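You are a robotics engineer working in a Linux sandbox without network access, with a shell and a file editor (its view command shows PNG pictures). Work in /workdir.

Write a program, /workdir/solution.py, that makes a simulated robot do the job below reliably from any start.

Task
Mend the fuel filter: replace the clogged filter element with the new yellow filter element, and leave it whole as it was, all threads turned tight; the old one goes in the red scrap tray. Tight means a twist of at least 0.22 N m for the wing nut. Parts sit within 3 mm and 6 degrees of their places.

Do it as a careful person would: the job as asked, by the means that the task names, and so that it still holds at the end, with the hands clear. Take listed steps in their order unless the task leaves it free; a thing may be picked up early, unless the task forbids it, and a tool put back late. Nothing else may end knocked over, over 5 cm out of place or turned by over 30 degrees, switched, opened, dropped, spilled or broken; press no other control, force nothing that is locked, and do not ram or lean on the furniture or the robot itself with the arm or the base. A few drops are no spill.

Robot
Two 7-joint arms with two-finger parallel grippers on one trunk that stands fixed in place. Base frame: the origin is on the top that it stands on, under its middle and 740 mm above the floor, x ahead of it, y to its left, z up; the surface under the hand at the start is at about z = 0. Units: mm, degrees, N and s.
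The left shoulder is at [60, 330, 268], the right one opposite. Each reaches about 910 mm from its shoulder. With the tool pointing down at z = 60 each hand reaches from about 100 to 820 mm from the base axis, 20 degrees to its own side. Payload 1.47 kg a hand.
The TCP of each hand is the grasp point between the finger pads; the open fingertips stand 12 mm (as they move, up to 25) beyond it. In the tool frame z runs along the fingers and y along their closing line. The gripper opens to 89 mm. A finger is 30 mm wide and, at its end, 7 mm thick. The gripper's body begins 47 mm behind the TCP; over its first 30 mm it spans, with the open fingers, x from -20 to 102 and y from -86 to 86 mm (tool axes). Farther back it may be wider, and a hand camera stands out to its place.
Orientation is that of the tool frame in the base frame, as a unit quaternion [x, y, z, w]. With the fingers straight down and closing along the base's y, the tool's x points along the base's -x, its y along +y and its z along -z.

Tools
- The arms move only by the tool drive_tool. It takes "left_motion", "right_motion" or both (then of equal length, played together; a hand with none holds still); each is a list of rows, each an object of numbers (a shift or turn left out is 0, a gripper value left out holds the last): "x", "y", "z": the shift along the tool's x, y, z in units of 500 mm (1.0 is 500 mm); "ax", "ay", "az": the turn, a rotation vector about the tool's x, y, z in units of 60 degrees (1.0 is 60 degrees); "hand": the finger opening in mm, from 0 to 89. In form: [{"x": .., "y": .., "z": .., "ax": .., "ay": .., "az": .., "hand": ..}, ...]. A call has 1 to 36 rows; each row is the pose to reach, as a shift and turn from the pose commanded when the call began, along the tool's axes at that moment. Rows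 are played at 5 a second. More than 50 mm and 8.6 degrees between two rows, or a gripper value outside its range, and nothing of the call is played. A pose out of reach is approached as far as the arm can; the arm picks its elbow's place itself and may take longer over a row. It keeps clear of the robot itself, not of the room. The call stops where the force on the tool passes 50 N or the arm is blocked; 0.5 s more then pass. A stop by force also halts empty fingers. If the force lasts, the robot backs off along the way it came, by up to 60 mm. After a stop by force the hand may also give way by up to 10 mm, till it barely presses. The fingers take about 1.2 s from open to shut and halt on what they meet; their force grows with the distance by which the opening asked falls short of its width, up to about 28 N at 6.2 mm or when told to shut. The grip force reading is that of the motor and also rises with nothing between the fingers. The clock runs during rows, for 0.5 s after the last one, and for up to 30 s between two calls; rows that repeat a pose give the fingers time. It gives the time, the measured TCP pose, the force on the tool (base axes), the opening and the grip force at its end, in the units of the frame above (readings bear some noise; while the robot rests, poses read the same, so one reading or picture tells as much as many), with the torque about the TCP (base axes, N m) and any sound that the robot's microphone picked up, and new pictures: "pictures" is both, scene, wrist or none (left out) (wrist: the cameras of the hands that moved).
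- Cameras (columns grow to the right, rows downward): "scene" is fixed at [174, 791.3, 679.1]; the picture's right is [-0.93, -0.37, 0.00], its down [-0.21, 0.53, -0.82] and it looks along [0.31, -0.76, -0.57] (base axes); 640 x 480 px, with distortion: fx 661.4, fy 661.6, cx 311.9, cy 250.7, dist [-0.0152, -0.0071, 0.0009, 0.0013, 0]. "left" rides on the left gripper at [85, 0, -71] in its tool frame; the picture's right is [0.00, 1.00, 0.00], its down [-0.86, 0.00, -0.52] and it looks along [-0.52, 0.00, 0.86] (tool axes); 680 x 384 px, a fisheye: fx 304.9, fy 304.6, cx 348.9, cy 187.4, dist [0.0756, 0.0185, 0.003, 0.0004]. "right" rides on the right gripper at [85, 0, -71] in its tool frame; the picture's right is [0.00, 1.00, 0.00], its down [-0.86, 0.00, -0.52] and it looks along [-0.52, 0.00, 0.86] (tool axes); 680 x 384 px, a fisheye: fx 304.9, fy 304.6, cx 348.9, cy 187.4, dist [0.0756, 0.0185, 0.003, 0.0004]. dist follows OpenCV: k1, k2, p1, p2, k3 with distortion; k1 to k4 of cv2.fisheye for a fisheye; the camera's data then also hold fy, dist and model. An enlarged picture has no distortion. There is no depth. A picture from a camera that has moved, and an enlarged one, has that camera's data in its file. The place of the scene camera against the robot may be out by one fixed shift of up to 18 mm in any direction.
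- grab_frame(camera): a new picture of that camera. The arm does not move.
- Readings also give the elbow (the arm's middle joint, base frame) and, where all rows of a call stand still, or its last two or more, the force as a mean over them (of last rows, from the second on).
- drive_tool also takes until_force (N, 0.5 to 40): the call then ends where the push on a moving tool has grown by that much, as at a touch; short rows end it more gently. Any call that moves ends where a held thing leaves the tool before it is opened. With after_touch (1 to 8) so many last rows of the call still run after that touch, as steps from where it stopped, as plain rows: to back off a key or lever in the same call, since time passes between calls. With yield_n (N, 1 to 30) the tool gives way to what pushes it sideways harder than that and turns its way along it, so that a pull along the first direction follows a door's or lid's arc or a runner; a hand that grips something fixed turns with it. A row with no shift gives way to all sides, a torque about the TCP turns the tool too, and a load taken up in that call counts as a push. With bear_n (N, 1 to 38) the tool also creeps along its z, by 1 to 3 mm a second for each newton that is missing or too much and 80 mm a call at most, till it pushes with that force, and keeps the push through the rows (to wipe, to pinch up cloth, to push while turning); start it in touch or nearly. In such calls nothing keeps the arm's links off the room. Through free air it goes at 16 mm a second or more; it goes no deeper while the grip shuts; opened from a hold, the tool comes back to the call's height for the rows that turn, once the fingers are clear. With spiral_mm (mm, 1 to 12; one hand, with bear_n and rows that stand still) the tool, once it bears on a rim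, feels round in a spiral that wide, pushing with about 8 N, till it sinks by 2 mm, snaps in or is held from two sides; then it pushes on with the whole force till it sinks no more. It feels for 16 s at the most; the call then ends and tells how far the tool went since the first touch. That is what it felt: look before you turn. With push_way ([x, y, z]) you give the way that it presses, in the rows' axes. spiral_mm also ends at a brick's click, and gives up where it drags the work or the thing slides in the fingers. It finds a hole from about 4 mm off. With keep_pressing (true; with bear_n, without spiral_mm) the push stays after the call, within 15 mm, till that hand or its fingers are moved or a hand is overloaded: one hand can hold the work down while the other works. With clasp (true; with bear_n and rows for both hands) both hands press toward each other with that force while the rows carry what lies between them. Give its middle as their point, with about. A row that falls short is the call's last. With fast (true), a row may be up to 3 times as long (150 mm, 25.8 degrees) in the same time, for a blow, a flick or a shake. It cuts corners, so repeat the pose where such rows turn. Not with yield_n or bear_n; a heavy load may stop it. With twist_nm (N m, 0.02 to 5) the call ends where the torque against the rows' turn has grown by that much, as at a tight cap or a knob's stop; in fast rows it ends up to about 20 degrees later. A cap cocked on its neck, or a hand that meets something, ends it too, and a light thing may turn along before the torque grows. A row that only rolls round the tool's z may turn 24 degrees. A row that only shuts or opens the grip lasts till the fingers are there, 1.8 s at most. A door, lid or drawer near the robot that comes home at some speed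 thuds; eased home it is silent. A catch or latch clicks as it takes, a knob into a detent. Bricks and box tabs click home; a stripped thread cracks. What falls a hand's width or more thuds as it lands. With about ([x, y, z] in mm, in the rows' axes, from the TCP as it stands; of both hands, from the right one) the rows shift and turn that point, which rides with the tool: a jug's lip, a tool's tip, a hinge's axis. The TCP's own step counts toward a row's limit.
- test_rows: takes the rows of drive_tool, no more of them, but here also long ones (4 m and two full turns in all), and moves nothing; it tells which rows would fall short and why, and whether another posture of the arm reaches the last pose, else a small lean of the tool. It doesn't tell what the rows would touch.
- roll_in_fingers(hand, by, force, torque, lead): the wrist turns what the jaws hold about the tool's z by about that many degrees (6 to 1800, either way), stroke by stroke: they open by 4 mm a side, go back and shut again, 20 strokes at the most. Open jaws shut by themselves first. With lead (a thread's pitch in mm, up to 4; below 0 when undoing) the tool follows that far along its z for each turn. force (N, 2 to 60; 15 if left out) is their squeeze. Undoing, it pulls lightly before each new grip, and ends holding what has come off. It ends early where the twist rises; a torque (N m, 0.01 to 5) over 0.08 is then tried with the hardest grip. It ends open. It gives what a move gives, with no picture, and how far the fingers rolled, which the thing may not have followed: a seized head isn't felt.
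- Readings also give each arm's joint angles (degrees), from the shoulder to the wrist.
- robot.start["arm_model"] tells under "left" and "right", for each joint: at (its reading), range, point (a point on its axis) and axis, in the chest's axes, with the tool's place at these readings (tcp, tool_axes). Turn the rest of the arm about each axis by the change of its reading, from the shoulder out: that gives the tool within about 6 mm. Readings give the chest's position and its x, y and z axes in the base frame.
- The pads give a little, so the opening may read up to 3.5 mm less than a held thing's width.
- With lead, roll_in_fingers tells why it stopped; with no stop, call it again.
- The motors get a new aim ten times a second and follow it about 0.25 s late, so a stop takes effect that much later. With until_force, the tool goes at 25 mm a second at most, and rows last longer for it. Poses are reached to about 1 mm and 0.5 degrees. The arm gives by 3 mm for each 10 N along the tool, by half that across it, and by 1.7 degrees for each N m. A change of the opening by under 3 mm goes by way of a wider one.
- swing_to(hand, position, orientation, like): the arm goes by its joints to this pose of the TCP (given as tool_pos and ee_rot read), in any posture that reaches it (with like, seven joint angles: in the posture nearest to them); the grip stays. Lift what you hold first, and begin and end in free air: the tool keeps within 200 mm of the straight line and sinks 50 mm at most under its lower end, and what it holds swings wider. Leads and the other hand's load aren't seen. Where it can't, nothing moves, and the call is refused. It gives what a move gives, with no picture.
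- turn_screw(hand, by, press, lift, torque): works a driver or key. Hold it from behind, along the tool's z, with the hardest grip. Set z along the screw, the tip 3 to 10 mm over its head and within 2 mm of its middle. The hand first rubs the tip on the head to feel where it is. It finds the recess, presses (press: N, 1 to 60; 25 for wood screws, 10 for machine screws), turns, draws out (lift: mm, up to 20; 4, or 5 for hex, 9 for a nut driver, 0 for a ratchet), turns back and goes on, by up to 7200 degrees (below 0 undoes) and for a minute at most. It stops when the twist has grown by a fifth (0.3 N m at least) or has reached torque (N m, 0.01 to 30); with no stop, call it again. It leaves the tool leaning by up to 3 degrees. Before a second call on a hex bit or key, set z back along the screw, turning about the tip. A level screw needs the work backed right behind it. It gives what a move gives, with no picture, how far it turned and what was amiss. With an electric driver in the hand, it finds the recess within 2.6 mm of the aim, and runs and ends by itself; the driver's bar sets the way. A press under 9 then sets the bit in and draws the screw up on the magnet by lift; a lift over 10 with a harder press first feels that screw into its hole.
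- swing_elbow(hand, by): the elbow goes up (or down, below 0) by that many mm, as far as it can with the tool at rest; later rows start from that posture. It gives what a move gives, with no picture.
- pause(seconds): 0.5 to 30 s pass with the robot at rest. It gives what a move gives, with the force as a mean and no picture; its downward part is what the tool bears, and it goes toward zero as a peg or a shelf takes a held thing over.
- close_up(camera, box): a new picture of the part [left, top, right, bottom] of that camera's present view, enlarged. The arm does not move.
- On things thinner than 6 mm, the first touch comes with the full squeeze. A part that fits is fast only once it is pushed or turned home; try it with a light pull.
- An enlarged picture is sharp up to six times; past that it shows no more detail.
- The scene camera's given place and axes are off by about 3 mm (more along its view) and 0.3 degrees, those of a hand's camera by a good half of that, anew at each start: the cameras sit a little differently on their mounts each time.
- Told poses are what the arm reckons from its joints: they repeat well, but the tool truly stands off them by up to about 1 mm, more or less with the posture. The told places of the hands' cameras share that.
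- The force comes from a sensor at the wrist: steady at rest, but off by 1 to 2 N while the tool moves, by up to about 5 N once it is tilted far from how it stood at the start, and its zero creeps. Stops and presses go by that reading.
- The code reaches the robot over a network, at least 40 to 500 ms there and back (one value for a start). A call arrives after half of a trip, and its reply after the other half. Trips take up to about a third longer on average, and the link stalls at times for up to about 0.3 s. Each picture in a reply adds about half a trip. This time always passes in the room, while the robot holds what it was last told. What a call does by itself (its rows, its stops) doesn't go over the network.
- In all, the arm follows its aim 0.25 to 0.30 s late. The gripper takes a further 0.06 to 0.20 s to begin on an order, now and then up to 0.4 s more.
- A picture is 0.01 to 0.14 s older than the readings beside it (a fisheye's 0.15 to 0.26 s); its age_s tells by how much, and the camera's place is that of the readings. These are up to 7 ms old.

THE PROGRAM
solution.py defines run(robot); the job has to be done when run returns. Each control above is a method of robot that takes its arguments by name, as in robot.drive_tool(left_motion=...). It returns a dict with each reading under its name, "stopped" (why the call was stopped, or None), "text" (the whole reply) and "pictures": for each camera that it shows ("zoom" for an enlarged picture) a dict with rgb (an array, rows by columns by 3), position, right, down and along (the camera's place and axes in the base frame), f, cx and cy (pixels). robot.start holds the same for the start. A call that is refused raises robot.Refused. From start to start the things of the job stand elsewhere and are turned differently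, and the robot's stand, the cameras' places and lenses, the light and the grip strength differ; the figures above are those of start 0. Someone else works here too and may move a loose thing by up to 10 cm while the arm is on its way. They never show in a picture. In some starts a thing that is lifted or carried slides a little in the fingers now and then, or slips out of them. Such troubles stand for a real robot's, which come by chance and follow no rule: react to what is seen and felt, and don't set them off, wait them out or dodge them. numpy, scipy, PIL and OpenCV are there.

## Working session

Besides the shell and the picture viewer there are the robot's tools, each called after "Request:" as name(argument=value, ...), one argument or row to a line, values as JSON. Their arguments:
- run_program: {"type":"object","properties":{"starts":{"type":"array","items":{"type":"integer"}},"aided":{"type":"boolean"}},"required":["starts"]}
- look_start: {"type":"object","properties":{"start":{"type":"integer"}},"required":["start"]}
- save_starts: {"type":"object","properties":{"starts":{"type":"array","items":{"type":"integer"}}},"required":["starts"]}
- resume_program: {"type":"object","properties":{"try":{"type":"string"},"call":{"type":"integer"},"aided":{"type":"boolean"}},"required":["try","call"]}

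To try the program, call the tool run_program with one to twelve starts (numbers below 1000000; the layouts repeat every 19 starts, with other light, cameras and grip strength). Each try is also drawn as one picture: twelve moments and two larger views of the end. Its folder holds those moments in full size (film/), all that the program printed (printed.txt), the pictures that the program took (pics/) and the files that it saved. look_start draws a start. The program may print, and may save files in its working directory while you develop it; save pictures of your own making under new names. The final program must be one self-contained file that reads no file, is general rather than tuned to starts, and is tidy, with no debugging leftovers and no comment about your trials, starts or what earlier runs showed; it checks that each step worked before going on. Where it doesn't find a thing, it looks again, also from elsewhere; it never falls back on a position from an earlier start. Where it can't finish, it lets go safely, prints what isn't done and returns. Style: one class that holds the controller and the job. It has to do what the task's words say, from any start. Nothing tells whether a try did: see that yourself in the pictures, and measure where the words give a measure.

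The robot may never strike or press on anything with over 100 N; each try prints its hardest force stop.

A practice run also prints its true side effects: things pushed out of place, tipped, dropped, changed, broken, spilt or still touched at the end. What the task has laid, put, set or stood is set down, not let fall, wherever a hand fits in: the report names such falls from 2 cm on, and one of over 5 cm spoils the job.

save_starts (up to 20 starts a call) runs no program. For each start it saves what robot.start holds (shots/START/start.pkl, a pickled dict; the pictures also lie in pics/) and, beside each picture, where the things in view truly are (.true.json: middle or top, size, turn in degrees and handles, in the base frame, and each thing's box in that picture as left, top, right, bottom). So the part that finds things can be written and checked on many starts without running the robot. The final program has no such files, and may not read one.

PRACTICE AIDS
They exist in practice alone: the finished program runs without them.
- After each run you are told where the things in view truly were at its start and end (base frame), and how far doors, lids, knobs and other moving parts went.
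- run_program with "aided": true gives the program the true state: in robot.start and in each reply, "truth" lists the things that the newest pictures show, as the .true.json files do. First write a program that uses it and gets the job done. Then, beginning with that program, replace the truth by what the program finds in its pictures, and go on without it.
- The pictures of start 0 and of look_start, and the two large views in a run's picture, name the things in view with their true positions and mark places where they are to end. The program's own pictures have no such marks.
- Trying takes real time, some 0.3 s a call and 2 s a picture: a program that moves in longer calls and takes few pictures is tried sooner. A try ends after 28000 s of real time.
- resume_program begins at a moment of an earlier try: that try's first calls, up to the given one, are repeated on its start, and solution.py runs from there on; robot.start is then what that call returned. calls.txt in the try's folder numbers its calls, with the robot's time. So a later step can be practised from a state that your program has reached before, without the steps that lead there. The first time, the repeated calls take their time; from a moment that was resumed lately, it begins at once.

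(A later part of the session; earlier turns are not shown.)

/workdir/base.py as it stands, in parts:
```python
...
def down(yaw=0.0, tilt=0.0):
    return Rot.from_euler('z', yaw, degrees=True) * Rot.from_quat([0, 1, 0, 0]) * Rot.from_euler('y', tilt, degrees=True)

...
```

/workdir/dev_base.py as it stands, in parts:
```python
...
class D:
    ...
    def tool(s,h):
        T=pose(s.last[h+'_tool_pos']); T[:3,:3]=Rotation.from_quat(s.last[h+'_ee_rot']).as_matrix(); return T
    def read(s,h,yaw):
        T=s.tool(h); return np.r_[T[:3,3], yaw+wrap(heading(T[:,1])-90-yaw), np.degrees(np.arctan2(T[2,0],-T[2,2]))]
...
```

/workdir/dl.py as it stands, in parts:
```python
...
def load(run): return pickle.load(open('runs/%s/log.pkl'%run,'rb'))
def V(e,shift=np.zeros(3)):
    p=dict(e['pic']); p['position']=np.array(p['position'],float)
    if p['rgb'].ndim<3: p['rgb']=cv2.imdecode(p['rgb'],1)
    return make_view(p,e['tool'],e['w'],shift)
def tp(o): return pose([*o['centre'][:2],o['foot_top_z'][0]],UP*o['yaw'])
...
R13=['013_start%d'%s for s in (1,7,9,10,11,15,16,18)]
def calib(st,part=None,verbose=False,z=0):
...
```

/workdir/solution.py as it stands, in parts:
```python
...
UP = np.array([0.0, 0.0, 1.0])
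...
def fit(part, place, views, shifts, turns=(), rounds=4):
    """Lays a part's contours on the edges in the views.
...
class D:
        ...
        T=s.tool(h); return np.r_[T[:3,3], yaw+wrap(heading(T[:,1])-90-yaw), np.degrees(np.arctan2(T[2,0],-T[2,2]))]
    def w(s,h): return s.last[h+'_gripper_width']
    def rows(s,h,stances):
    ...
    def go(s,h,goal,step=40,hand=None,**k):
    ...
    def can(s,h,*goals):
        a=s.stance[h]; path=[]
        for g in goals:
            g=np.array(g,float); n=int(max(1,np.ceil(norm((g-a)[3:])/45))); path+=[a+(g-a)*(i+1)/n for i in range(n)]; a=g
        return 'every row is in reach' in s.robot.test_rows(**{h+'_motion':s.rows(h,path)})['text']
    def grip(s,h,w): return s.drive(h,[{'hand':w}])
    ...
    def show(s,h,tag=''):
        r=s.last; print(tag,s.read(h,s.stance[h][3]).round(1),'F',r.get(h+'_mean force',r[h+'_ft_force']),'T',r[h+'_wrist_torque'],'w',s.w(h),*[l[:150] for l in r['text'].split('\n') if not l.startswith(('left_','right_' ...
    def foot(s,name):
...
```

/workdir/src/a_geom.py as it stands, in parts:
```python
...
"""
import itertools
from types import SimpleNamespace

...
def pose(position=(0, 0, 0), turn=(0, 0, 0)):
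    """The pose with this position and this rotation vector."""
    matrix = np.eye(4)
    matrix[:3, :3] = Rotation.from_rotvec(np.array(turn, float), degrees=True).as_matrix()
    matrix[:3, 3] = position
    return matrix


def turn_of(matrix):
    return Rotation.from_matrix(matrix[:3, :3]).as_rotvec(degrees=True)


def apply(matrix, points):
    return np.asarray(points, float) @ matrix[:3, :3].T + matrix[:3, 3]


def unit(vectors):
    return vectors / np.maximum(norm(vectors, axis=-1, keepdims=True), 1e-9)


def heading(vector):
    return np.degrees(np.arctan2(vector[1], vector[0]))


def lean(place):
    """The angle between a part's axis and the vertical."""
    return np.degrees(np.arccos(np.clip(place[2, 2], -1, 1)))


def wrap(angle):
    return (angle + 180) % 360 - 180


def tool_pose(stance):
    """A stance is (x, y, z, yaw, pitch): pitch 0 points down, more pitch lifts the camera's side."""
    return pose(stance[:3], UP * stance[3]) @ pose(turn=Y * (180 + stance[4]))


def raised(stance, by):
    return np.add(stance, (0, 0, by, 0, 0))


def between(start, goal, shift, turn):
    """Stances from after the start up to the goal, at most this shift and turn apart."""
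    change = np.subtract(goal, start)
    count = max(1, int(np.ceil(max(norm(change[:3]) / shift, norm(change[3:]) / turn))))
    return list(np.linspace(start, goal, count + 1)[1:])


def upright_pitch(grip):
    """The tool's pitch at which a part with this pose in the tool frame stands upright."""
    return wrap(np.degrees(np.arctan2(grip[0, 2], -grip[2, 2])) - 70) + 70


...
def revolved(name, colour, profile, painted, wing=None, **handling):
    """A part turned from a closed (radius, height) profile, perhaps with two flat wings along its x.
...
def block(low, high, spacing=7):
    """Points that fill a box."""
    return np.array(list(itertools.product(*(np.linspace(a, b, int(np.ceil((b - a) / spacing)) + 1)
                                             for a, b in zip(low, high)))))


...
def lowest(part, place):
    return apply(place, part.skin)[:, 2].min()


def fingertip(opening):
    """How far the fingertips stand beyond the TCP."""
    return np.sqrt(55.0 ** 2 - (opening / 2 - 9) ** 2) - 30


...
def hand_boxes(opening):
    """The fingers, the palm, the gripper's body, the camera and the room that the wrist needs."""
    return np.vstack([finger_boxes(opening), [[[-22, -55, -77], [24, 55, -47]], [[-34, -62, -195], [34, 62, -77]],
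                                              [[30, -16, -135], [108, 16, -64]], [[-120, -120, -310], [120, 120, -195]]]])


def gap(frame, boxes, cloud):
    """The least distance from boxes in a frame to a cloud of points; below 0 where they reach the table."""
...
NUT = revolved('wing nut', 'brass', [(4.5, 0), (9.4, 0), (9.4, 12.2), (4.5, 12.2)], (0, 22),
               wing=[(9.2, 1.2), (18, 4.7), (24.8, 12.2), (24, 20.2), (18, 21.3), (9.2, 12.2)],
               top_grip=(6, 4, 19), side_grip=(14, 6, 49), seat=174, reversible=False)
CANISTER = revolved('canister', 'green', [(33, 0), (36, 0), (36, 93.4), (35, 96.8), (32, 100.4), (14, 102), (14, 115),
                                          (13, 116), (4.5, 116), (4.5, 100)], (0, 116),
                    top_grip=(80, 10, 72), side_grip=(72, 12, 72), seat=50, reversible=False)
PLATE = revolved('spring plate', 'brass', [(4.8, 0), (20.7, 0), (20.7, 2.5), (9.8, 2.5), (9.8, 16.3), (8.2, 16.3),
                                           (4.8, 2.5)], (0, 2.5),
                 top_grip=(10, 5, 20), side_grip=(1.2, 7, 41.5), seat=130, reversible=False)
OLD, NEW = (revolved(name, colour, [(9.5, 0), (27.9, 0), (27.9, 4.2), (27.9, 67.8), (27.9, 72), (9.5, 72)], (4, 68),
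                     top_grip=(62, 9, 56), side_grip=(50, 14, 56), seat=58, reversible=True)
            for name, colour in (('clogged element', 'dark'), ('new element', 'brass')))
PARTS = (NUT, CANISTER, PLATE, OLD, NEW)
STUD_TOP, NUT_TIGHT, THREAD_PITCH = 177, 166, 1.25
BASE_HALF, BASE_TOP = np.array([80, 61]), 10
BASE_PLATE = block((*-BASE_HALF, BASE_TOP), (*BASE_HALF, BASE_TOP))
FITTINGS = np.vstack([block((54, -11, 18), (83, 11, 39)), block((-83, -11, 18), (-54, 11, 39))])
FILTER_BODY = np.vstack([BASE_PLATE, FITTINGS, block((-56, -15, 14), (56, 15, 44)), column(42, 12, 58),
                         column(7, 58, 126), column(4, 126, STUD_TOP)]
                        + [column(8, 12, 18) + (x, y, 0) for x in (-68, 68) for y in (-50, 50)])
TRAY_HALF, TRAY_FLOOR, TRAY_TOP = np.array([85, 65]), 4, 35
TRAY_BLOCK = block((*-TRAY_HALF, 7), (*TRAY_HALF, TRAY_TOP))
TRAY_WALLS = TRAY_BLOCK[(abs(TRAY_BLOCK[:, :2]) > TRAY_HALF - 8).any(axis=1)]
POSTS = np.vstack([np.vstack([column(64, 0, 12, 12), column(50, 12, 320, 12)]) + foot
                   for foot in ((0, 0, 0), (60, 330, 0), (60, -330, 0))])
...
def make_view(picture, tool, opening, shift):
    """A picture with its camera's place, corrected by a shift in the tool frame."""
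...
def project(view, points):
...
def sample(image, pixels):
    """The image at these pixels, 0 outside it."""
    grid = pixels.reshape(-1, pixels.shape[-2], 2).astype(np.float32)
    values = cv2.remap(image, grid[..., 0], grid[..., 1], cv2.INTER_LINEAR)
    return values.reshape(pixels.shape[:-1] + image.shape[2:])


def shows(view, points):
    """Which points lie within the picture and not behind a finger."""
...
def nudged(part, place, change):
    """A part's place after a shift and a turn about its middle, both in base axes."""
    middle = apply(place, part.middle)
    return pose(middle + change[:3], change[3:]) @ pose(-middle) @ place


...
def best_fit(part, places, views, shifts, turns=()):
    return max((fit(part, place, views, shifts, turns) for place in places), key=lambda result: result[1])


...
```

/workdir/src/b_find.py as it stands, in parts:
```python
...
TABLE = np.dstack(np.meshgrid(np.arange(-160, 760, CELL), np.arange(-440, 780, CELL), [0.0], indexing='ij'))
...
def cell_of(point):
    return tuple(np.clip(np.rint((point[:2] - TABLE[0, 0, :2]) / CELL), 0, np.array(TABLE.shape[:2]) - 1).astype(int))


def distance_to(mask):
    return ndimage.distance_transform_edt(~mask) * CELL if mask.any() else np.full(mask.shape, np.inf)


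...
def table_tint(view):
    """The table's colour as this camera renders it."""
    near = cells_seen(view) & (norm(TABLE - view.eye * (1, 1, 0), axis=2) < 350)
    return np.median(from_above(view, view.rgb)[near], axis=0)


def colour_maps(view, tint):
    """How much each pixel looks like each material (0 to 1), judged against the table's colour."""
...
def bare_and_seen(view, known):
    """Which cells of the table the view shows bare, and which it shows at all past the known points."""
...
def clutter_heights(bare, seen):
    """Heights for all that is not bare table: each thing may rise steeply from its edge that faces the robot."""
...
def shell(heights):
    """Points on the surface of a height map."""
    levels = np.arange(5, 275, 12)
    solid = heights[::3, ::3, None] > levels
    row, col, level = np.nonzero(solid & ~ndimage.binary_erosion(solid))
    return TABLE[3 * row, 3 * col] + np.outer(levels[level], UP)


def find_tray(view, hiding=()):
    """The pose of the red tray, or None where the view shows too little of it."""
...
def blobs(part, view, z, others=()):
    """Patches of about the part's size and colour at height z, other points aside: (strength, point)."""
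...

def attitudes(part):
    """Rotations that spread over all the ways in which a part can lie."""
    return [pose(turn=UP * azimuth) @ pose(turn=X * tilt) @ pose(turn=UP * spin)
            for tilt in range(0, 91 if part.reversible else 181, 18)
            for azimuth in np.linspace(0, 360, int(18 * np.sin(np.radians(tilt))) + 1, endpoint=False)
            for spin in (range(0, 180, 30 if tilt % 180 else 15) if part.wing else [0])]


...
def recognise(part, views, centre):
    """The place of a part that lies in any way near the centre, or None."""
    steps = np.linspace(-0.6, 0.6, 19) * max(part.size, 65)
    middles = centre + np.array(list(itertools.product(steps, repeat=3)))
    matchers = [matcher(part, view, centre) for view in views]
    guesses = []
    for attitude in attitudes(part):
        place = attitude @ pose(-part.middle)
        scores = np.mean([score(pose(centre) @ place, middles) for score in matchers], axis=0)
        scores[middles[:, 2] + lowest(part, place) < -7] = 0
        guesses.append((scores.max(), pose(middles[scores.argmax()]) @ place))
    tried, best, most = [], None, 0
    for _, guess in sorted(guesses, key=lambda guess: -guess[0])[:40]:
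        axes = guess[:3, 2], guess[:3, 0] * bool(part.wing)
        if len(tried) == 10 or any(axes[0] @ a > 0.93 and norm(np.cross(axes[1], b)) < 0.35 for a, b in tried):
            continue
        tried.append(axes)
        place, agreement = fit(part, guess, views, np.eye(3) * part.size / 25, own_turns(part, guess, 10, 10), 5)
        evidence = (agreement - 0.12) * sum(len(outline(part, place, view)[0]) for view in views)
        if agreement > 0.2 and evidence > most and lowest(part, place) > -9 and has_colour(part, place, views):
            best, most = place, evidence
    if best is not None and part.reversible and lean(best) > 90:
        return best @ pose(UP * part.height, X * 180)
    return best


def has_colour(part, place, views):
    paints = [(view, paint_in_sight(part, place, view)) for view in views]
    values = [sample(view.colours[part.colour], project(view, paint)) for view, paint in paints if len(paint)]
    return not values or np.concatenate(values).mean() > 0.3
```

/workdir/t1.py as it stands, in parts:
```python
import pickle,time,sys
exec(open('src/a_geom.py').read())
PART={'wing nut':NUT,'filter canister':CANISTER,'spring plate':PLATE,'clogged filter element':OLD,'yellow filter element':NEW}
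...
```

View /workdir/view/a.jpg

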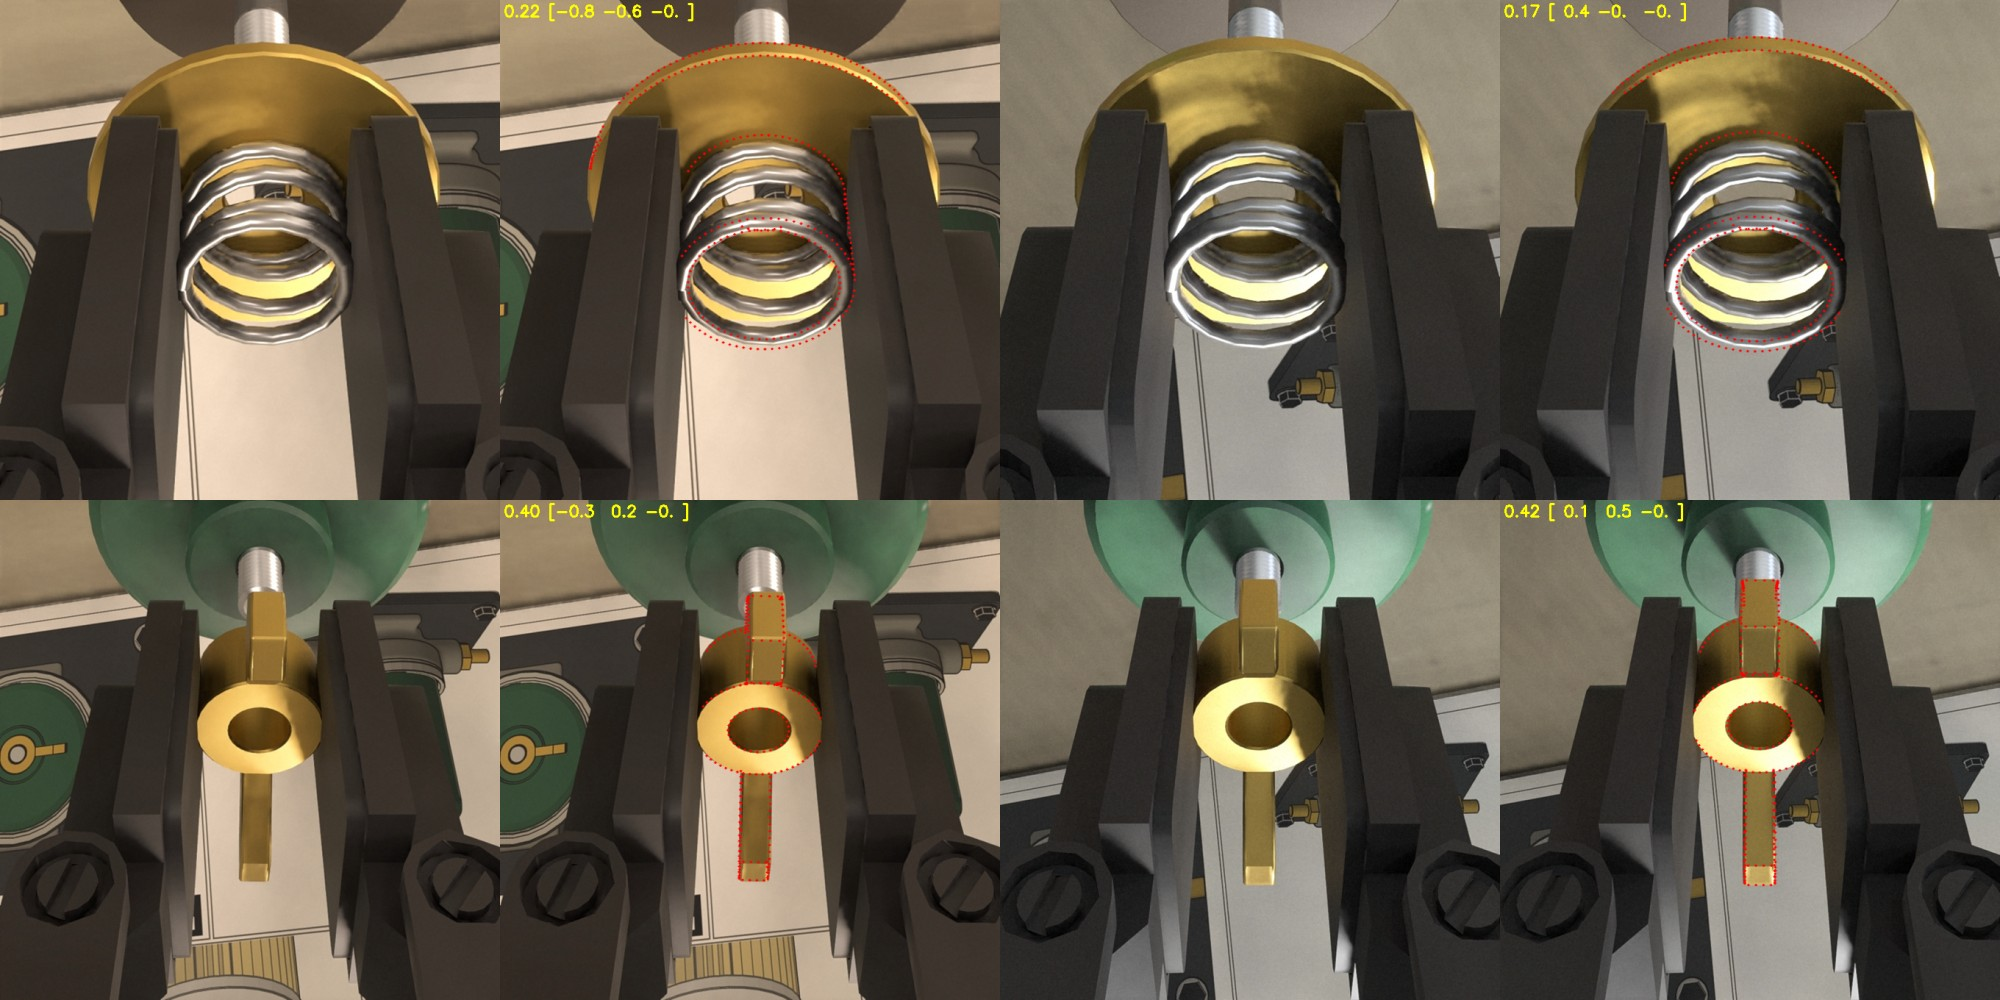

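```bash
cd /workdir && cat > t9.py <<'EOF'
exec(open('dl.py').read())
data=[]
for r in R13:
    L=load(r); c=calib([e for e in L if e['tag']=='cal'])[1]
    for e in L:
        if e['tag'] in('held spring plate','hover spring plate','around spring plate') and e['w']>5 and not(r.endswith('11')and 'hover' in e['tag']):
            o=e['truth'].get('spring plate')
            if o and o['tilt']<2: data.append((e['tag'][:4],V(e,c),tp(o)))
print(len(data))
def mk(R,t,ro,ri,h,rb): return revolved('p','brass',[(4.8,0),(R,0),(R,t),(rb,t),(ro,h),(ri,h),(4.8,t)],(0,t))
def score(p,verbose=False):
    part=mk(*p); qs=[]
    for k,v,P in data:
        Q,q=fit(part,P,[v],[X,Y],rounds=2); qs.append(q)
    if verbose: print(np.round(qs,2))
    return np.mean(qs)
p=np.array([20.7,2.5,9.8,8.2,16.3,9.8]); best=score(p,True)
for it in range(2):
    for i in range(6):
        for d in(0.3,-0.3):
            while True:
                q=p.copy(); q[i]+=d; s=score(q)
                if s>best+0.001: p,best=q,s
                else: break
    print(p,best)
score(p,True); part=mk(*p)
for k,v,P in data:
    if k=='held':
        x,y,z=v.tool[:3,:3].T; G=pose(v.tool[:3,3]-UP*30)
        for sh,tu in(([2*x,0.5*y,5*z],[3*y]),([0.7*x,0.5*y,5*z],[])):
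            Q,q=best_fit(part,[pose(z*s)@G for s in(0,10)],[v],sh,tu); print('%.2f/x%.1f/z%.1f/l%.0f'%(q,Q[0,3]-P[0,3],Q[2,3]-P[2,3],lean(Q)),end='   ')
        print()
EOF
time python3 t9.py
```

```text
27
[0.35 0.33 0.22 0.29 0.29 0.17 0.25 0.2  0.25 0.32 0.29 0.24 0.32 0.32
 0.23 0.31 0.28 0.22 0.28 0.22 0.17 0.26 0.24 0.24 0.34 0.35 0.19]
[20.7  2.8  9.8  8.2 16.   9.2] 0.3064434114429686
[20.7  2.8  9.8  8.2 15.7  9.2] 0.30932339860333335
[0.36 0.32 0.33 0.35 0.29 0.25 0.33 0.22 0.28 0.4  0.29 0.34 0.35 0.3
 0.35 0.36 0.29 0.36 0.34 0.28 0.22 0.27 0.26 0.27 0.33 0.32 0.3 ]
0.37/x-0.2/z-1.9/l2   0.35/x-1.2/z0.5/l0   
0.30/x-0.2/z0.7/l0   0.29/x-0.2/z0.7/l0   
0.40/x-0.5/z1.7/l1   0.38/x-0.8/z1.8/l0   
0.35/x-0.6/z-0.5/l0   0.35/x-0.6/z-0.4/l0   
0.36/x-0.1/z-0.0/l0   0.36/x-0.0/z-0.0/l0   
0.37/x-0.0/z-0.1/l0   0.37/x-0.1/z-0.0/l0   
0.32/x-1.4/z1.9/l1   0.31/x-1.6/z1.9/l0   
0.32/x0.4/z1.0/l2   0.32/x0.9/z-0.5/l0   
0.30/x0.7/z-2.1/l2   0.30/x-0.0/z-0.0/l0   
real	0m23.682s
user	0m24.350s
sys	0m0.961s
```

```bash
cd /workdir && python3 - <<'EOF'
s=open('src/a_geom.py').read()
s=s.replace("""[(4.8, 0), (20.7, 0), (20.7, 2.5), (9.8, 2.5), (9.8, 16.3), (8.2, 16.3),
                                           (4.8, 2.5)], (0, 2.5),""","""[(4.8, 0), (20.7, 0), (20.7, 2.8), (9.2, 2.8), (9.8, 15.7), (8.2, 15.7),
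                                           (4.8, 2.8)], (0, 2.8),""")
s=s.replace("import itertools\n","import contextlib\nimport itertools\n")
open('src/a_geom.py','w').write(s)

s=open('src/b_find.py').read()
s=s.replace('''    if best is not None and part.reversible and lean(best) > 90:
        return best @ pose(UP * part.height, X * 180)
    return best
''','''    return flipped(part, best) if best is not None and part.reversible and lean(best) > 90 else best
''')
s=s.replace('''def attitudes(part):''','''def find_standing(part, views, foot, others=()):
    """The place of a part that stands upright with its foot at this height, or None."""
    best, most = None, 0.2
    for view in views:
        for _, point in blobs(part, view, foot + part.height / 2, others)[:3]:
            away = unit((point - view.eye) * (1, 1, 0))
            guesses = [pose(point - part.middle + away * part.radius * share) for share in (0, 0.7)]
            place, agreement = best_fit(part, guesses, [view], [7 * X, 7 * Y])
            if agreement > most and has_colour(part, place, [view]):
                best, most = place, agreement
    return best


def find_filter(views):
    """The pose of the filter's base: under the canister, with its x along the brass fittings. None if unseen."""
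    canister = find_standing(CANISTER, views, CANISTER.seat)
    if canister is None:
        return None
    places = [pose(canister[:3, 3] * (1, 1, 0), yaw * UP) for yaw in range(-180, 0, 3)]
    return max(places, key=lambda place: sum(sample(view.colours['brass'], project(view, apply(place, FITTINGS))).sum()
                                             for view in views))


def attitudes(part):''')
s+='''

# ---------------------------------------------------------------- choosing grips

PITCHES = (-30, -15, 0, 15, 30, 45, 60)


def closing_lines(part, place):
    """Pairs of a grip and the heading of a level line along which the fingers can close for it."""
    if part.wing:
        pairs = (part.top_grip, place[:3, 1]), (part.side_grip, place[:3, 0])
        return [(grip, heading(line)) for grip, line in pairs if abs(line[2]) < 0.72]
    headings = [heading(place[:3, 2]) + 90] if 25 < lean(place) < 155 else range(0, 180, 15)
    return list(itertools.product((part.top_grip, part.side_grip), headings))


def grip_stance(part, place, grip, yaw, pitch):
    """The stance for a grip, with the fingertips clear of what the part rests on; None if too little pad is left."""
    contact, reach, width = grip
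    across, _, along = tool_pose((0, 0, 0, yaw, pitch))[:3, :3].T
    point = apply(place, UP * contact)
    for aside in (0, 8):
        tips = point + reach * along + aside * np.sign(across[2]) * across
        lift = max(0, lowest(part, place) + 1 - (tips[2] - 15 * abs(across[2])))
        if reach + lift * along[2] >= 3:
            return np.r_[tips + UP * lift - fingertip(width) * along, yaw, pitch]
    return None


def squared(part, place_in_hand):
    """A part's pose in the tool frame once the pads have centred it between them."""
    axis = place_in_hand[:3, 2]
    result = nudged(part, place_in_hand, np.r_[0, 0, 0, np.degrees(np.cross(axis, unit(axis * (1, 0, 1))))])
    result[1, 3] = 0
    return result


def opening_for(width):
    return min(width + 22, 89)
'''
open('src/b_find.py','w').write(s)
s=open('src/a_geom.py').read()
s=s.replace('''def fingertip(opening):''','''def flipped(part, place):
    return place @ pose(UP * part.height, X * 180)


def fingertip(opening):''')
open('src/a_geom.py','w').write(s)
EOF
cat > src/c_job.py <<'EOF'


# ---------------------------------------------------------------- the robot at work

ARMS = {'right': dict(shoulder=(60, -330), yaws=(-285, 45), posture=[35, -15, 5, 105, 0, 95, -140],
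                      lookouts=[(300, -140, 400, 0, 15), (320, 110, 400, 0, 15), (330, -100, 380, -180, 0)],
                      rest=(300, -300, 400, 0, 0)),
        'left': dict(shoulder=(60, 330), yaws=(-15, 285), posture=[55, -55, -30, 120, -25, 105, -145],
                     lookouts=[(300, 380, 400, 0, 15), (330, 250, 380, 180, 0)],
                     rest=(430, 560, 400, 0, 0))}
SURE = 0.17  # agreement of the edges from which a part counts as seen
CLEAR = 125  # height above all loose things; below it the hand moves only by feel
TOUCH = 4  # N
TIGHT = 0.35  # N m, with a margin over the 0.22 asked for


class FilterMender:
    """The two arms, what they know of the bench, and the job."""

    def __init__(self, robot):
        self.robot, self.reading = robot, robot.start
        self.setbacks = RuntimeError, robot.Refused
        self.right, self.left = self.arms = [SimpleNamespace(name=name, yaw=0.0, shift=np.zeros(3), tint=None, **traits)
                                             for name, traits in ARMS.items()]
        for self.arm in self.arms:
            self.arm.aim = self.tool()
            self.arm.lens = make_view(robot.start['pictures'][self.arm.name], self.tool(), 89, self.arm.shift)
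        self.filter = self.tray = self.bare = None
        self.clutter = np.zeros(TABLE.shape[:2], bool)
        self.fixtures = {}
        self.places = {}
        self.held, self.in_hand, self.width = None, None, 89

    # ------------------------------------------------------------ the job

    def run(self):
        steps = [('find the filter, the tray and the new element', self.survey),
                 ('measure the stud', self.calibrate),
                 ('take off the wing nut', lambda: self.move(NUT, self.park)),
                 ('take off the canister', lambda: self.move(CANISTER, self.park)),
                 ('take off the spring plate', lambda: self.move(PLATE, self.park)),
                 ('put the clogged element in the tray', lambda: self.move(OLD, self.discard)),
                 ('fit the new element', lambda: self.move(NEW, self.mount)),
                 ('fit the spring plate', lambda: self.move(PLATE, self.mount)),
                 ('fit the canister', lambda: self.move(CANISTER, self.mount)),
                 ('screw the wing nut on tight', lambda: self.move(NUT, self.screw_on)),
                 ('see that the clogged element is still in the tray', self.check_tray)]
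        try:
            while steps:
                steps[0][1]()
                steps.pop(0)
            print('The filter is mended.')
        except self.setbacks as setback:
            print(f'Gave up: {setback}. Not done: {"; ".join(name for name, _ in steps)}.')
            self.recover()
        with contextlib.suppress(*self.setbacks):
            self.travel(self.arm.rest)

    def survey(self):
        views = []
        for self.arm in (self.left, self.right):
            self.swing_out()
            views.append(self.look())
        more = self.look_around()
        while not self.identify(views) and (view := next(more, None)):
            views.append(view)
        if self.filter is None or self.tray is None:
            raise RuntimeError('the filter or the tray is nowhere to be seen')
        known = np.vstack([self.obstacles(), apply(self.tray, TRAY_BLOCK), POSTS])
        self.bare, seen = np.any([bare_and_seen(view, known) for view in views], axis=0)
        heights = clutter_heights(self.bare, seen)
        self.clutter, self.fixtures['clutter'] = distance_to(heights == 0) > 15, shell(heights)
        self.arm = self.left
        self.use(self.right)

    def identify(self, views):
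        """Notes what the views show of the filter, the tray and the new element; tells whether they show all."""
        base = find_filter(views)
        if base is None:
            return False
        self.note_filter(base, 0)
        trays = (find_tray(view, self.obstacles()) for view in reversed(views))
        tray = next((tray for tray in trays if tray is not None), None)
        element = find_standing(NEW, views, 0, apply(base, FITTINGS))
        if tray is not None:
            self.note_tray(tray)
        if element is not None:
            self.places[NEW.name] = element
        return tray is not None and element is not None

    def calibrate(self):
        """Measures the stud's axis and the true seat of the right camera from views all round the nut."""
        nut, equations, sightings = self.places[NUT.name], [], []
        for yaw, z in ((0, 270), (0, 203), (-90, 203), (-179, 203), (-179, 270), (-90, 270)):
            self.go_to((*nut[:2, 3], z if sightings else 270, yaw, 0))
            view = self.zoom(apply(nut, NUT.middle), 40)
            guesses = [nut @ pose(turn=spin * UP) for spin in range(0, 1 if sightings else 180, 15)]
            place, agreement = best_fit(NUT, guesses, [view], [3 * X, 3 * Y], [5 * UP])
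            if agreement > SURE:
                nut, ray = place, apply(place, NUT.middle) - view.eye
                slope = (np.eye(3) - np.outer(ray / ray[2], UP)) @ view.tool[:3, :3]
                equations.append(np.c_[np.eye(2), -slope[:2]])
                sightings.append(nut[:2, 3])
        if len(sightings) < 4:
            raise RuntimeError('the wing nut does not show on the filter')
        solution = np.linalg.lstsq(np.vstack(equations), np.hstack(sightings), rcond=None)[0]
        self.arm.shift = solution[2:]
        self.note_filter(pose((*solution[:2], 0), turn_of(self.filter)), heading(nut[:, 0]))

    def move(self, part, deliver):
        """Fetches a part and delivers it, starting over whenever it slips, tilts or is not where it should be."""
        for _ in range(10):
            fresh = part.name not in self.places
            if fresh:
                self.search(part)
            try:
                self.pick(part, fresh)
                if abs(upright_pitch(self.in_hand)) < 12 and (self.arm is self.right or part is NEW):
                    return deliver(part)
                self.park(part)
            except self.setbacks as setback:
                print(f'Trying again: {setback}.')
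                self.recover()
        raise RuntimeError(f'the {part.name} could not be brought to its place')

    def park(self, part):
        self.set_down(part, self.free_spots(part))

    def discard(self, part):
        for _ in range(3):
            if not self.follow_tray():
                break
        self.set_down(part, [apply(self.tray, (along, 0, TRAY_FLOOR)) for along in (0, 25, -25)])
        if not self.in_tray(part):
            raise RuntimeError(f'the {part.name} is not in the tray')

    def check_tray(self):
        self.use(self.right)
        self.go_to((*self.places[OLD.name][:2, 3], 260, 0, 0))
        if not self.confirm(OLD):
            self.search(OLD)
        self.follow_tray()
        if not self.in_tray(OLD):
            self.move(OLD, self.discard)

    def mount(self, part):
        """Lowers the held part over the stud on to its seat and lets it go there."""
        self.go_to(self.over_stud(STUD_TOP + 25))
        self.regard()
        if abs(upright_pitch(self.in_hand)) >= 12:
            raise RuntimeError(f'the {part.name} has tilted in the fingers')
        self.glide(self.over_stud(STUD_TOP + 12))
        self.glide(self.over_stud(part.seat - 5), 3, until_force=TOUCH)
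        for _ in range(3):
            # The nut's seat lies so close under the stud's end that its height cannot tell; only feeling can.
            if part is not NUT and self.foot() < part.seat + 3:
                break
            if self.drive([{}, {}], bear_n=8, spiral_mm=5) and part is NUT:
                break
        if self.foot() > part.seat + 6:
            raise RuntimeError(f'the {part.name} does not go down on the stud')
        self.release()
        self.check_seat(part, part.seat)

    def screw_on(self, nut):
        self.mount(nut)
        self.take(nut, True)
        for _ in range(20):
            slack = self.twist()
            if self.turn_nut(np.clip(180 + self.stance()[3], 0, 180), 5, twist_nm=0.15):
                break
            self.regrip(-180)
        for _ in range(40):
            if self.twist() - slack >= TIGHT:
                break
            self.turn_nut(2, 2)
        else:
            raise RuntimeError('the wing nut does not get tight')
        if self.foot() > NUT_TIGHT + 2:
            raise RuntimeError('the wing nut binds before it is home')
        self.release()
        self.check_seat(nut, NUT_TIGHT)

    def unscrew(self):
        """Turns the held nut until a light pull lifts it off the stud."""
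        for _ in range(20):
            self.turn_nut(-np.clip(-self.stance()[3], 0, 180), 15)
            if self.foot() > NUT.seat - 1.2:
                here = self.stance()
                if not self.glide(raised(here, 8), 1, until_force=TOUCH):
                    return
                self.glide(here)
            self.regrip(180)
        raise RuntimeError('the wing nut does not come off')

    def turn_nut(self, by, step, **guard):
        """Turns clockwise by so many degrees, following the thread; tells whether the twist stopped it."""
        sink = min(by / 360 * THREAD_PITCH, max(self.foot() - NUT_TIGHT, 0))
        stopped = self.drive(self.roll(by, step, sink), **guard)
        if stopped and 'asked' not in stopped:
            raise RuntimeError(f'turning the wing nut was stopped ({stopped})')
        return bool(stopped)

    def regrip(self, by):
        """Opens wider than the wings, rolls the wrist back and grips the nut again."""
        rows = self.roll(by, 22.5, 0)
        if self.drive([{'hand': 64}, *rows, {**rows[-1], 'hand': 0}]) or abs(self.opening() - self.width) > 8:
            raise RuntimeError('the fingers missed the wing nut')
        self.in_hand = pose(turn=by * UP) @ self.in_hand

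    # ------------------------------------------------------------ handling parts

    def pick(self, part, fresh):
        self.take(part, fresh)
        if part is NUT and self.off_axis(self.tool() @ self.in_hand) < 4 and self.foot() > NUT_TIGHT - 4:
            self.unscrew()
        if self.glide(raised(self.stance(), max(STUD_TOP + 12 - self.foot(), 1)), 5, until_force=15):
            raise RuntimeError(f'the {part.name} is caught')
        self.regard()

    def take(self, part, fresh):
        """Shuts the fingers on a part, after a last look unless it has only just been measured."""
        stance, self.width = self.approach(part)
        self.drive([{'hand': opening_for(self.width)}])
        planned = self.places[part.name]
        if not self.confirm(part) and not fresh:
            raise RuntimeError(f'the {part.name} is not where it was')
        place = self.places.pop(part.name, planned)
        if self.off_axis(place) < 3:
            place[:2, 3] = self.filter[:2, 3]
        correction = place @ inv(planned)
        stance = np.r_[apply(correction, stance[:3]), stance[3] + heading(correction[:, 0]), stance[4]]
        self.glide(np.r_[stance[:2], self.stance()[2], stance[3:]])
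        if self.glide(stance, 5, until_force=TOUCH + 2) and self.stance()[2] > stance[2] + 2:
            raise RuntimeError(f'the fingers met something on the way to the {part.name}')
        self.drive([{'hand': 0}])
        if abs(self.opening() - self.width) > 6:
            raise RuntimeError(f'the fingers missed the {part.name}')
        self.held, self.in_hand = part, squared(part, inv(self.tool()) @ place)

    def approach(self, part):
        """Brings a hand above the best grip in reach, one that leaves the part upright if there is any."""
        arms = self.arms if lean(self.places[part.name]) < 25 else sorted(self.arms, key=lambda arm: arm is not self.arm)
        for upright, arm in itertools.product((True, False), arms):
            for _, stance, width, place in self.grips(part, arm, upright)[:30]:
                self.use(arm)
                if self.travel(raised(stance, max(CLEAR + 25 - stance[2], 70)), stance):
                    self.places[part.name] = place
                    return stance, width
        del self.places[part.name]
        raise RuntimeError(f'no hand can get at the {part.name}')

    def grips(self, part, arm, upright):
        """The grips with room for the hand, best first: (cost, stance, width, the part's place)."""
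        cloud, place, found = self.obstacles(), self.places[part.name], []
        for place in [place] + [flipped(part, place)] * int(part.reversible and lean(place) > 60):
            for (grip, line), pitch in itertools.product(closing_lines(part, place), PITCHES):
                for yaw in self.yaws(arm, line - 90, 180):
                    stance = grip_stance(part, place, grip, yaw, pitch)
                    if stance is None:
                        continue
                    needed = upright_pitch(inv(tool_pose(stance)) @ place)
                    if upright != (abs(needed) < 8):
                        continue
                    room = gap(tool_pose(stance), hand_boxes(opening_for(grip[2])), cloud)
                    lean_left = abs(needed - np.clip(needed, PITCHES[0], PITCHES[-1]))
                    unsuited = (grip is part.top_grip) != (lean(place) < 25)
                    if room > 1:
                        cost = lean_left + 15 * unsuited - 3 * min(room, 8) + self.strain(arm, stance)
                        found.append((cost, stance, grip[2], place))
        return sorted(found, key=lambda option: option[0])

    def set_down(self, part, spots):
        """Stands the held part, as upright as the hand can, on the first spot in reach and looks where it is."""
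        for _ in range(3):
            before = self.in_hand
            stance = self.bring_over(spots)
            self.regard()
            if self.in_hand is before:
                break
        if not self.glide(raised(stance, -12), 4, until_force=TOUCH) or self.stance()[2] > stance[2] + 12:
            raise RuntimeError(f'the {part.name} did not touch down where it should')
        place = self.release()
        self.places[part.name] = self.settled(part, place)
        if lean(place) > 10 or not self.confirm(part):
            self.search(part, apply(place, part.middle))

    def bring_over(self, spots):
        """Carries the held part above a spot; gives the stance at which it will touch down."""
        cloud, needed = self.obstacles(), np.clip(upright_pitch(self.in_hand), PITCHES[0], PITCHES[-1])
        boxes = hand_boxes(opening_for(self.width))
        for pitch, spot in itertools.product(needed * np.array([1, 0.75, 0.3]), spots):
            stances = [self.stance_on(spot, yaw, pitch) for yaw in self.yaws(self.arm, 0, 30)]
            stances = [stance for stance in stances if gap(tool_pose(stance), boxes, cloud) > 10]
            for stance in sorted(stances, key=lambda stance: self.strain(self.arm, stance))[:3]:
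                if self.travel(raised(stance, CLEAR), stance):
                    return stance
        raise RuntimeError(f'there is no room to set the {self.held.name} down')

    def stance_on(self, spot, yaw, pitch):
        """The stance at which the held part, or else a fingertip, meets the surface at a spot."""
        tool = tool_pose((0, 0, 0, yaw, pitch))
        place = tool @ self.in_hand
        tips = apply(tool, [(side, 0, fingertip(self.width)) for side in (-15, 15)])
        depth = min(lowest(self.held, place), tips[:, 2].min() - 0.5)
        return np.r_[spot[:2] - apply(place, self.held.middle)[:2], spot[2] - depth, yaw, pitch]

    def over_stud(self, height):
        """The stance at which the held part stands on the stud's axis with its foot at this height."""
        pitch = upright_pitch(self.in_hand)
        foot = (tool_pose((0, 0, 0, 0, pitch)) @ self.in_hand)[:3, 3]
        return np.r_[self.filter[:3, 3] + UP * height - foot, 0, pitch]

    def free_spots(self, part):
        """Spots on bare table, near the filter but away from all things and from the ways of the elements."""
        spots = np.array([spot for spot in block((190, -270, 0), (430, 270, 0), 30) if self.bare[cell_of(spot)]])
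        ends = [self.tray] + [place for name, place in self.places.items() if name == NEW.name]
        ways = [np.linspace(self.filter[:3, 3], end[:3, 3], 15) for end in ends]
        cloud = np.vstack([self.obstacles(), apply(self.tray, TRAY_BLOCK), POSTS, *ways])
        room = cKDTree(cloud[:, :2]).query(spots[:, :2])[0] - part.radius
        costs = 0.15 * norm(spots - self.filter[:3, 3], axis=1) - np.minimum(room, 90)
        return [spots[index] for index in np.argsort(costs) if room[index] > 25][:15]

    def release(self):
        """Opens the fingers and lifts them clear; gives the place at which the part was let go."""
        place = self.tool() @ self.in_hand if self.held else None
        self.held = None
        self.drive([{'hand': max(opening_for(self.width), min(self.opening(), 89))}])
        self.glide(raised(self.stance(), max(CLEAR + 25 - self.stance()[2], 70)), 20)
        return place

    def recover(self):
        """After a setback: sets down what is still held and frees the hand."""
        with contextlib.suppress(*self.setbacks):
            self.pause()
            if self.holding() and (self.foot() > STUD_TOP + 5 or self.off_axis(self.tool() @ self.in_hand) > 20):
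                self.regard()
                self.park(self.held)
        with contextlib.suppress(*self.setbacks):
            if self.holding():
                self.glide(raised(self.stance(), -self.stance()[2]), 4, until_force=TOUCH)
        with contextlib.suppress(*self.setbacks):
            if self.held or self.stance()[2] < STUD_TOP + 50:
                self.release()

    # ------------------------------------------------------------ looking

    def look(self):
        self.pause()
        return self.view_of(self.robot.grab_frame(camera=self.arm.name)['pictures'][self.arm.name])

    def zoom(self, point, half):
        """An enlarged view of what lies within so many mm of a point."""
        self.pause()
        lens = self.arm.lens
        point = apply(lens.tool @ inv(self.tool()), point)
        pixel, size = project(lens, point), half * lens.focal[0] / norm(point - lens.eye)
        box = np.clip([pixel - size, pixel + size], 0, lens.rgb.shape[1::-1]).astype(int)
        return self.view_of(self.robot.close_up(camera=self.arm.name, box=box.ravel().tolist())['pictures']['zoom'])

    def view_of(self, picture):
        view = make_view(picture, self.tool(), self.opening(), self.arm.shift)
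        if self.arm.tint is None:
            self.arm.tint = table_tint(view)
        view.colours = colour_maps(view, self.arm.tint)
        return view

    def look_around(self):
        """Wide views: from above where the hand is, then from the lookouts."""
        here = self.stance()
        tour = [(self.arm, (*here[:2], max(here[2], 340), here[3], 0))]
        tour += [(arm, stance) for arm in ([self.arm] if self.held else self.arms) for stance in arm.lookouts]
        for arm, stance in tour:
            self.use(arm)
            if self.travel(stance):
                yield self.look()

    def confirm(self, part):
        """Measures a part again where it is thought to be, and forgets that place if it is not there."""
        place = self.places.pop(part.name)
        view = self.zoom(apply(place, part.middle), part.size / 2 + 15)
        place, agreement = fit(part, place, [view], [4 * X, 4 * Y], [5 * UP] if part.wing or lean(place) > 25 else [])
        if agreement > SURE and has_colour(part, place, [view]):
            self.places[part.name] = place
        return part.name in self.places

    def check_seat(self, part, height):
        """Checks from above that a part sits on the stud with its foot at this height."""
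        spins = range(0, 180, 15) if part.wing else [0]
        guesses = [self.filter @ pose(UP * height, spin * UP) for spin in spins]
        view = self.zoom(apply(guesses[0], part.middle), part.size / 2 + 15)
        place, agreement = best_fit(part, guesses, [view], [X, Y, 3 * UP], [5 * UP] * bool(part.wing))
        if agreement < SURE or abs(place[2, 3] - height) > 4 or self.off_axis(place) > 4:
            raise RuntimeError(f'the {part.name} does not sit in its place')
        self.places[part.name] = pose(guesses[0][:3, 3], turn_of(place))

    def regard(self):
        """Looks at the held part and notes if it has slid or tilted in the fingers."""
        part, tool = self.held, self.tool()
        expected, (across, between_pads, along) = tool @ self.in_hand, tool[:3, :3].T
        view = self.zoom(apply(expected, part.middle), part.size * 0.6 + 5)
        guesses = [pose(-slide * UP) @ expected for slide in (0, 10, 25)]
        place, agreement = best_fit(part, guesses, [view], [2 * across, between_pads, 4 * along], [4 * between_pads])
        change = inv(expected) @ place
        if agreement > SURE and (norm(apply(change, part.middle) - part.middle) > 4 or lean(change) > 6):
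            self.in_hand = squared(part, inv(tool) @ place)

    def follow_tray(self):
        """Looks for the tray, first from above where it was; tells whether it has been moved."""
        self.go_to((*self.tray[:2, 3], 300, 0, 0))
        for view in self.look_around():
            hiding = [apply(view.tool @ self.in_hand, self.held.skin)] if self.held else []
            hiding += [apply(self.places[part.name], part.skin) for part in PARTS if part.name in self.places]
            tray = find_tray(view, np.vstack(hiding))
            if tray is not None:
                moved = norm(tray[:3, 3] - self.tray[:3, 3]) > 15
                self.note_tray(tray)
                return moved
        raise RuntimeError('the tray is nowhere to be seen')

    def search(self, part, *hints):
        """Finds a part that may lie in any way: at the hints first, then wherever its colour shows."""
        self.places.pop(part.name, None)
        self.drive([{'hand': 89}])
        near_stud = self.off_axis(self.tool()) < 60
        stud = [apply(self.filter, UP * (part.seat + part.height / 2 + part.size / 5))]
        corners = apply(self.filter, [(x, y, BASE_TOP + part.size / 4) for x in (-55, 55) for y in (-45, 45)])
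        patches = (point for view in self.look_around() for point in self.patches(part, view))
        tried = []
        for point in itertools.chain(hints, stud * int(near_stud), patches, stud, corners):
            if all(norm(point - other) > 25 for other in tried):
                tried.append(point)
                place = self.examine(part, point)
                if place is not None:
                    self.places[part.name] = self.settled(part, place)
                    return
        raise RuntimeError(f'the {part.name} is nowhere to be seen')

    def patches(self, part, view):
        """Where the view shows the part's colour on nothing that is known."""
        fixed = {'brass': FITTINGS, 'dark': BASE_PLATE}.get(part.colour, np.empty((0, 3)))
        others = [apply(self.filter, fixed)]
        others += [apply(self.places[other.name], other.skin) for other in PARTS if other.name in self.places]
        points = [point for _, point in blobs(part, view, part.size / 3, np.vstack(others))]
        return [point for point in points if not self.clutter[cell_of(point)]][:3]

    def examine(self, part, point):
        """The place of the part if it lies near the point, judged from two sides; else None."""
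        views = []
        for stance, eye in self.vantages(part, point)[:25]:
            if all(unit(eye - point) @ unit(view.eye - point) < 0.93 for view in views) and self.travel(stance):
                views.append(self.zoom(point, part.size / 2 + 35))
                if len(views) == 2:
                    break
        place = recognise(part, views, point) if len(views) == 2 else None
        if place is None:
            return None
        others = [apply(self.places[other.name], other.middle) for other in PARTS if other.name in self.places]
        middle = apply(place, part.middle)
        return None if self.clutter[cell_of(middle)] or any(norm(middle - other) < 15 for other in others) else place

    def vantages(self, part, point):
        """Stances, each with its camera's place, that give a view of the point; the handiest first."""
        lens, here, cloud = self.arm.lens, self.stance(), self.obstacles()
        in_the_way = cKDTree(np.vstack([cloud, POSTS]))
        inward = unit(np.array(self.arm.lookouts[0][:2]) - point[:2])
        options = []
        for away, rise, yaw in itertools.product((0, 90, 180), (170, 260), self.yaws(self.arm, 0, 45)):
            stance = np.r_[point[:2] + away * inward, point[2] + rise, yaw, 0]
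            to_lens = lens.tool @ inv(tool_pose(stance))
            eye = apply(inv(to_lens), lens.eye)
            if shows(lens, apply(to_lens, point + 20 * np.array([X, Y, -X, -Y]))).all() and self.room(stance, cloud) > 20:
                ray = np.linspace(point + unit(eye - point) * (part.size / 2 + 10), eye, 25)
                hidden = in_the_way.query(ray)[0].min() < 12
                options.append((away + rise + abs(yaw - here[3]) / 2 + 200 * hidden, stance, eye))
        return [option[1:] for option in sorted(options, key=lambda option: option[0])]

    # ------------------------------------------------------------ what is known of the bench

    def note_filter(self, base, wings):
        """Notes where the filter stands while it is still whole, with the heading of the nut's wings."""
        self.filter, self.fixtures['filter'] = base, apply(base, FILTER_BODY)
        for part, foot in ((OLD, OLD.seat), (PLATE, PLATE.seat), (CANISTER, CANISTER.seat), (NUT, NUT_TIGHT)):
            self.places[part.name] = pose(base[:3, 3] + UP * foot, UP * wings)

    def note_tray(self, tray):
        self.tray, self.fixtures['tray'] = tray, apply(tray, TRAY_WALLS)

    def obstacles(self):
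        parts = [apply(self.places[part.name], part.skin) for part in PARTS if part.name in self.places]
        return np.vstack([np.empty((0, 3)), *self.fixtures.values(), *parts])

    def off_axis(self, place):
        return norm(place[:2, 3] - self.filter[:2, 3])

    def in_tray(self, part):
        middle = apply(inv(self.tray) @ self.places[part.name], part.middle)
        return (abs(middle[:2]) < TRAY_HALF - 20).all()

    def settled(self, part, place):
        """A measured place, made upright and put on the surface beneath where it is nearly so."""
        if lean(place) < 10:
            place = nudged(part, place, np.r_[0, 0, 0, np.degrees(np.cross(place[:3, 2], UP))])
        floor, middle = 0, apply(place, part.middle)
        for frame, half, top in ((self.tray, TRAY_HALF, TRAY_FLOOR), (self.filter, BASE_HALF, BASE_TOP)):
            if (abs(apply(inv(frame), middle)[:2]) < half).all():
                floor = top
        height = lowest(part, place) - floor
        return pose(-height * UP) @ place if height < 6 else place

    # ------------------------------------------------------------ moving

    def use(self, arm):
        """Makes an arm the working one, with the other out of its way."""
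        if arm is not self.arm:
            self.go_to(self.arm.rest)
            self.arm = arm

    def swing_out(self):
        """Brings the working arm to its first lookout, in a posture with room to turn the wrist."""
        stance = self.arm.lookouts[0]
        orientation = Rotation.from_matrix(tool_pose(stance)[:3, :3]).as_quat()
        try:
            self.reading = self.robot.swing_to(hand=self.arm.name, position=list(stance[:3]),
                                               orientation=orientation.tolist(), like=self.arm.posture)
            self.arm.aim = self.tool()
        except self.robot.Refused:
            self.go_to(stance)

    def go_to(self, goal):
        if not self.travel(goal):
            raise RuntimeError(f'the {self.arm.name} arm has no way to {np.round(goal[:3]).tolist()}')

    def travel(self, goal, *onward):
        """Goes to the goal over all things, if it and the onward stances are in reach; tells whether they are."""
        start, goal, cloud = self.stance(), np.array(goal, float), self.obstacles()
        for detour in (False, True):
            for z in np.arange(goal[2], 480, 20):
                first, last = np.r_[start[:2], max(start[2], z), start[3:]], np.r_[goal[:2], z, goal[3:]]
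                via = [np.r_[self.arm.lookouts[0][:2], first[2], end[3:]] for end in (first, last)] * detour
                way = [first, *via, last]
                if all(self.room(stance, cloud) > 15 for a, b in zip(way, way[1:]) for stance in between(a, b, 25, 15)):
                    break
            else:
                continue
            if self.reaches(*way, goal, *onward):
                for stance in (*way, goal):
                    self.cruise(stance)
                return True
        return False

    def cruise(self, goal):
        """Glides through free air, where the measured pose can correct the reckoning of the commanded one."""
        if norm(goal - self.stance()) > 1:
            self.glide(goal)
            error = inv(self.arm.aim) @ self.tool()
            self.arm.aim = self.arm.aim @ pose(0.4 * error[:3, 3], 0.4 * turn_of(error))

    def room(self, stance, cloud):
        tool = tool_pose(stance)
        carried = gap(tool @ self.in_hand, self.held.box, cloud) if self.held else np.inf
        return min(gap(tool, hand_boxes(89), cloud), carried)

    def reaches(self, *stances):
        way = [self.stance(), *stances]
        rows = self.rows([stance for a, b in zip(way, way[1:]) for stance in between(a, b, 1000, 45)])
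        return 'every row is in reach' in self.robot.test_rows(**{f'{self.arm.name}_motion': rows})['text']

    @staticmethod
    def yaws(arm, first, step):
        low, high = arm.yaws
        return np.arange(low + (first - low) % step, high + 1, step)

    @staticmethod
    def strain(arm, stance):
        """How awkward a stance is: turned, tilted, and above all tilted back toward the shoulder."""
        fingers = tool_pose(stance)[:2, 2]
        backward = norm(fingers) - fingers @ unit(stance[:2] - arm.shoulder)
        return 0.03 * abs(stance[3]) + 0.1 * abs(stance[4]) + 15 * backward

    def glide(self, goal, shift=40, **guard):
        """Goes straight to a stance in rows of so many mm; tells whether the guard ended the move at a touch."""
        stances = between(self.stance(), goal, shift, 7.5)
        for first in range(0, len(stances), 22):
            batch = stances[first:first + 22]
            stopped = self.drive(self.rows(batch), **guard)
            if self.held and not self.holding():
                raise RuntimeError(f'the {self.held.name} slipped out of the fingers')
            if stopped and 'asked' in stopped:
                return True
            if stopped or norm(self.tool()[:3, 3] - batch[-1][:3]) > 8:
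                raise RuntimeError(f'the {self.arm.name} arm stopped short ({stopped or "out of reach"})')
        return False

    def rows(self, stances):
        rows, turn = [], np.zeros(3)
        for stance in stances:
            step = inv(self.arm.aim) @ tool_pose(stance)
            short = turn_of(step)
            turn = min(short, short - 360 * unit(short), key=lambda option: norm(option - turn))
            rows.append(dict(zip(('x', 'y', 'z', 'ax', 'ay', 'az'), np.r_[step[:3, 3] / 500, turn / 60].tolist())))
        return rows

    @staticmethod
    def roll(by, step, sink):
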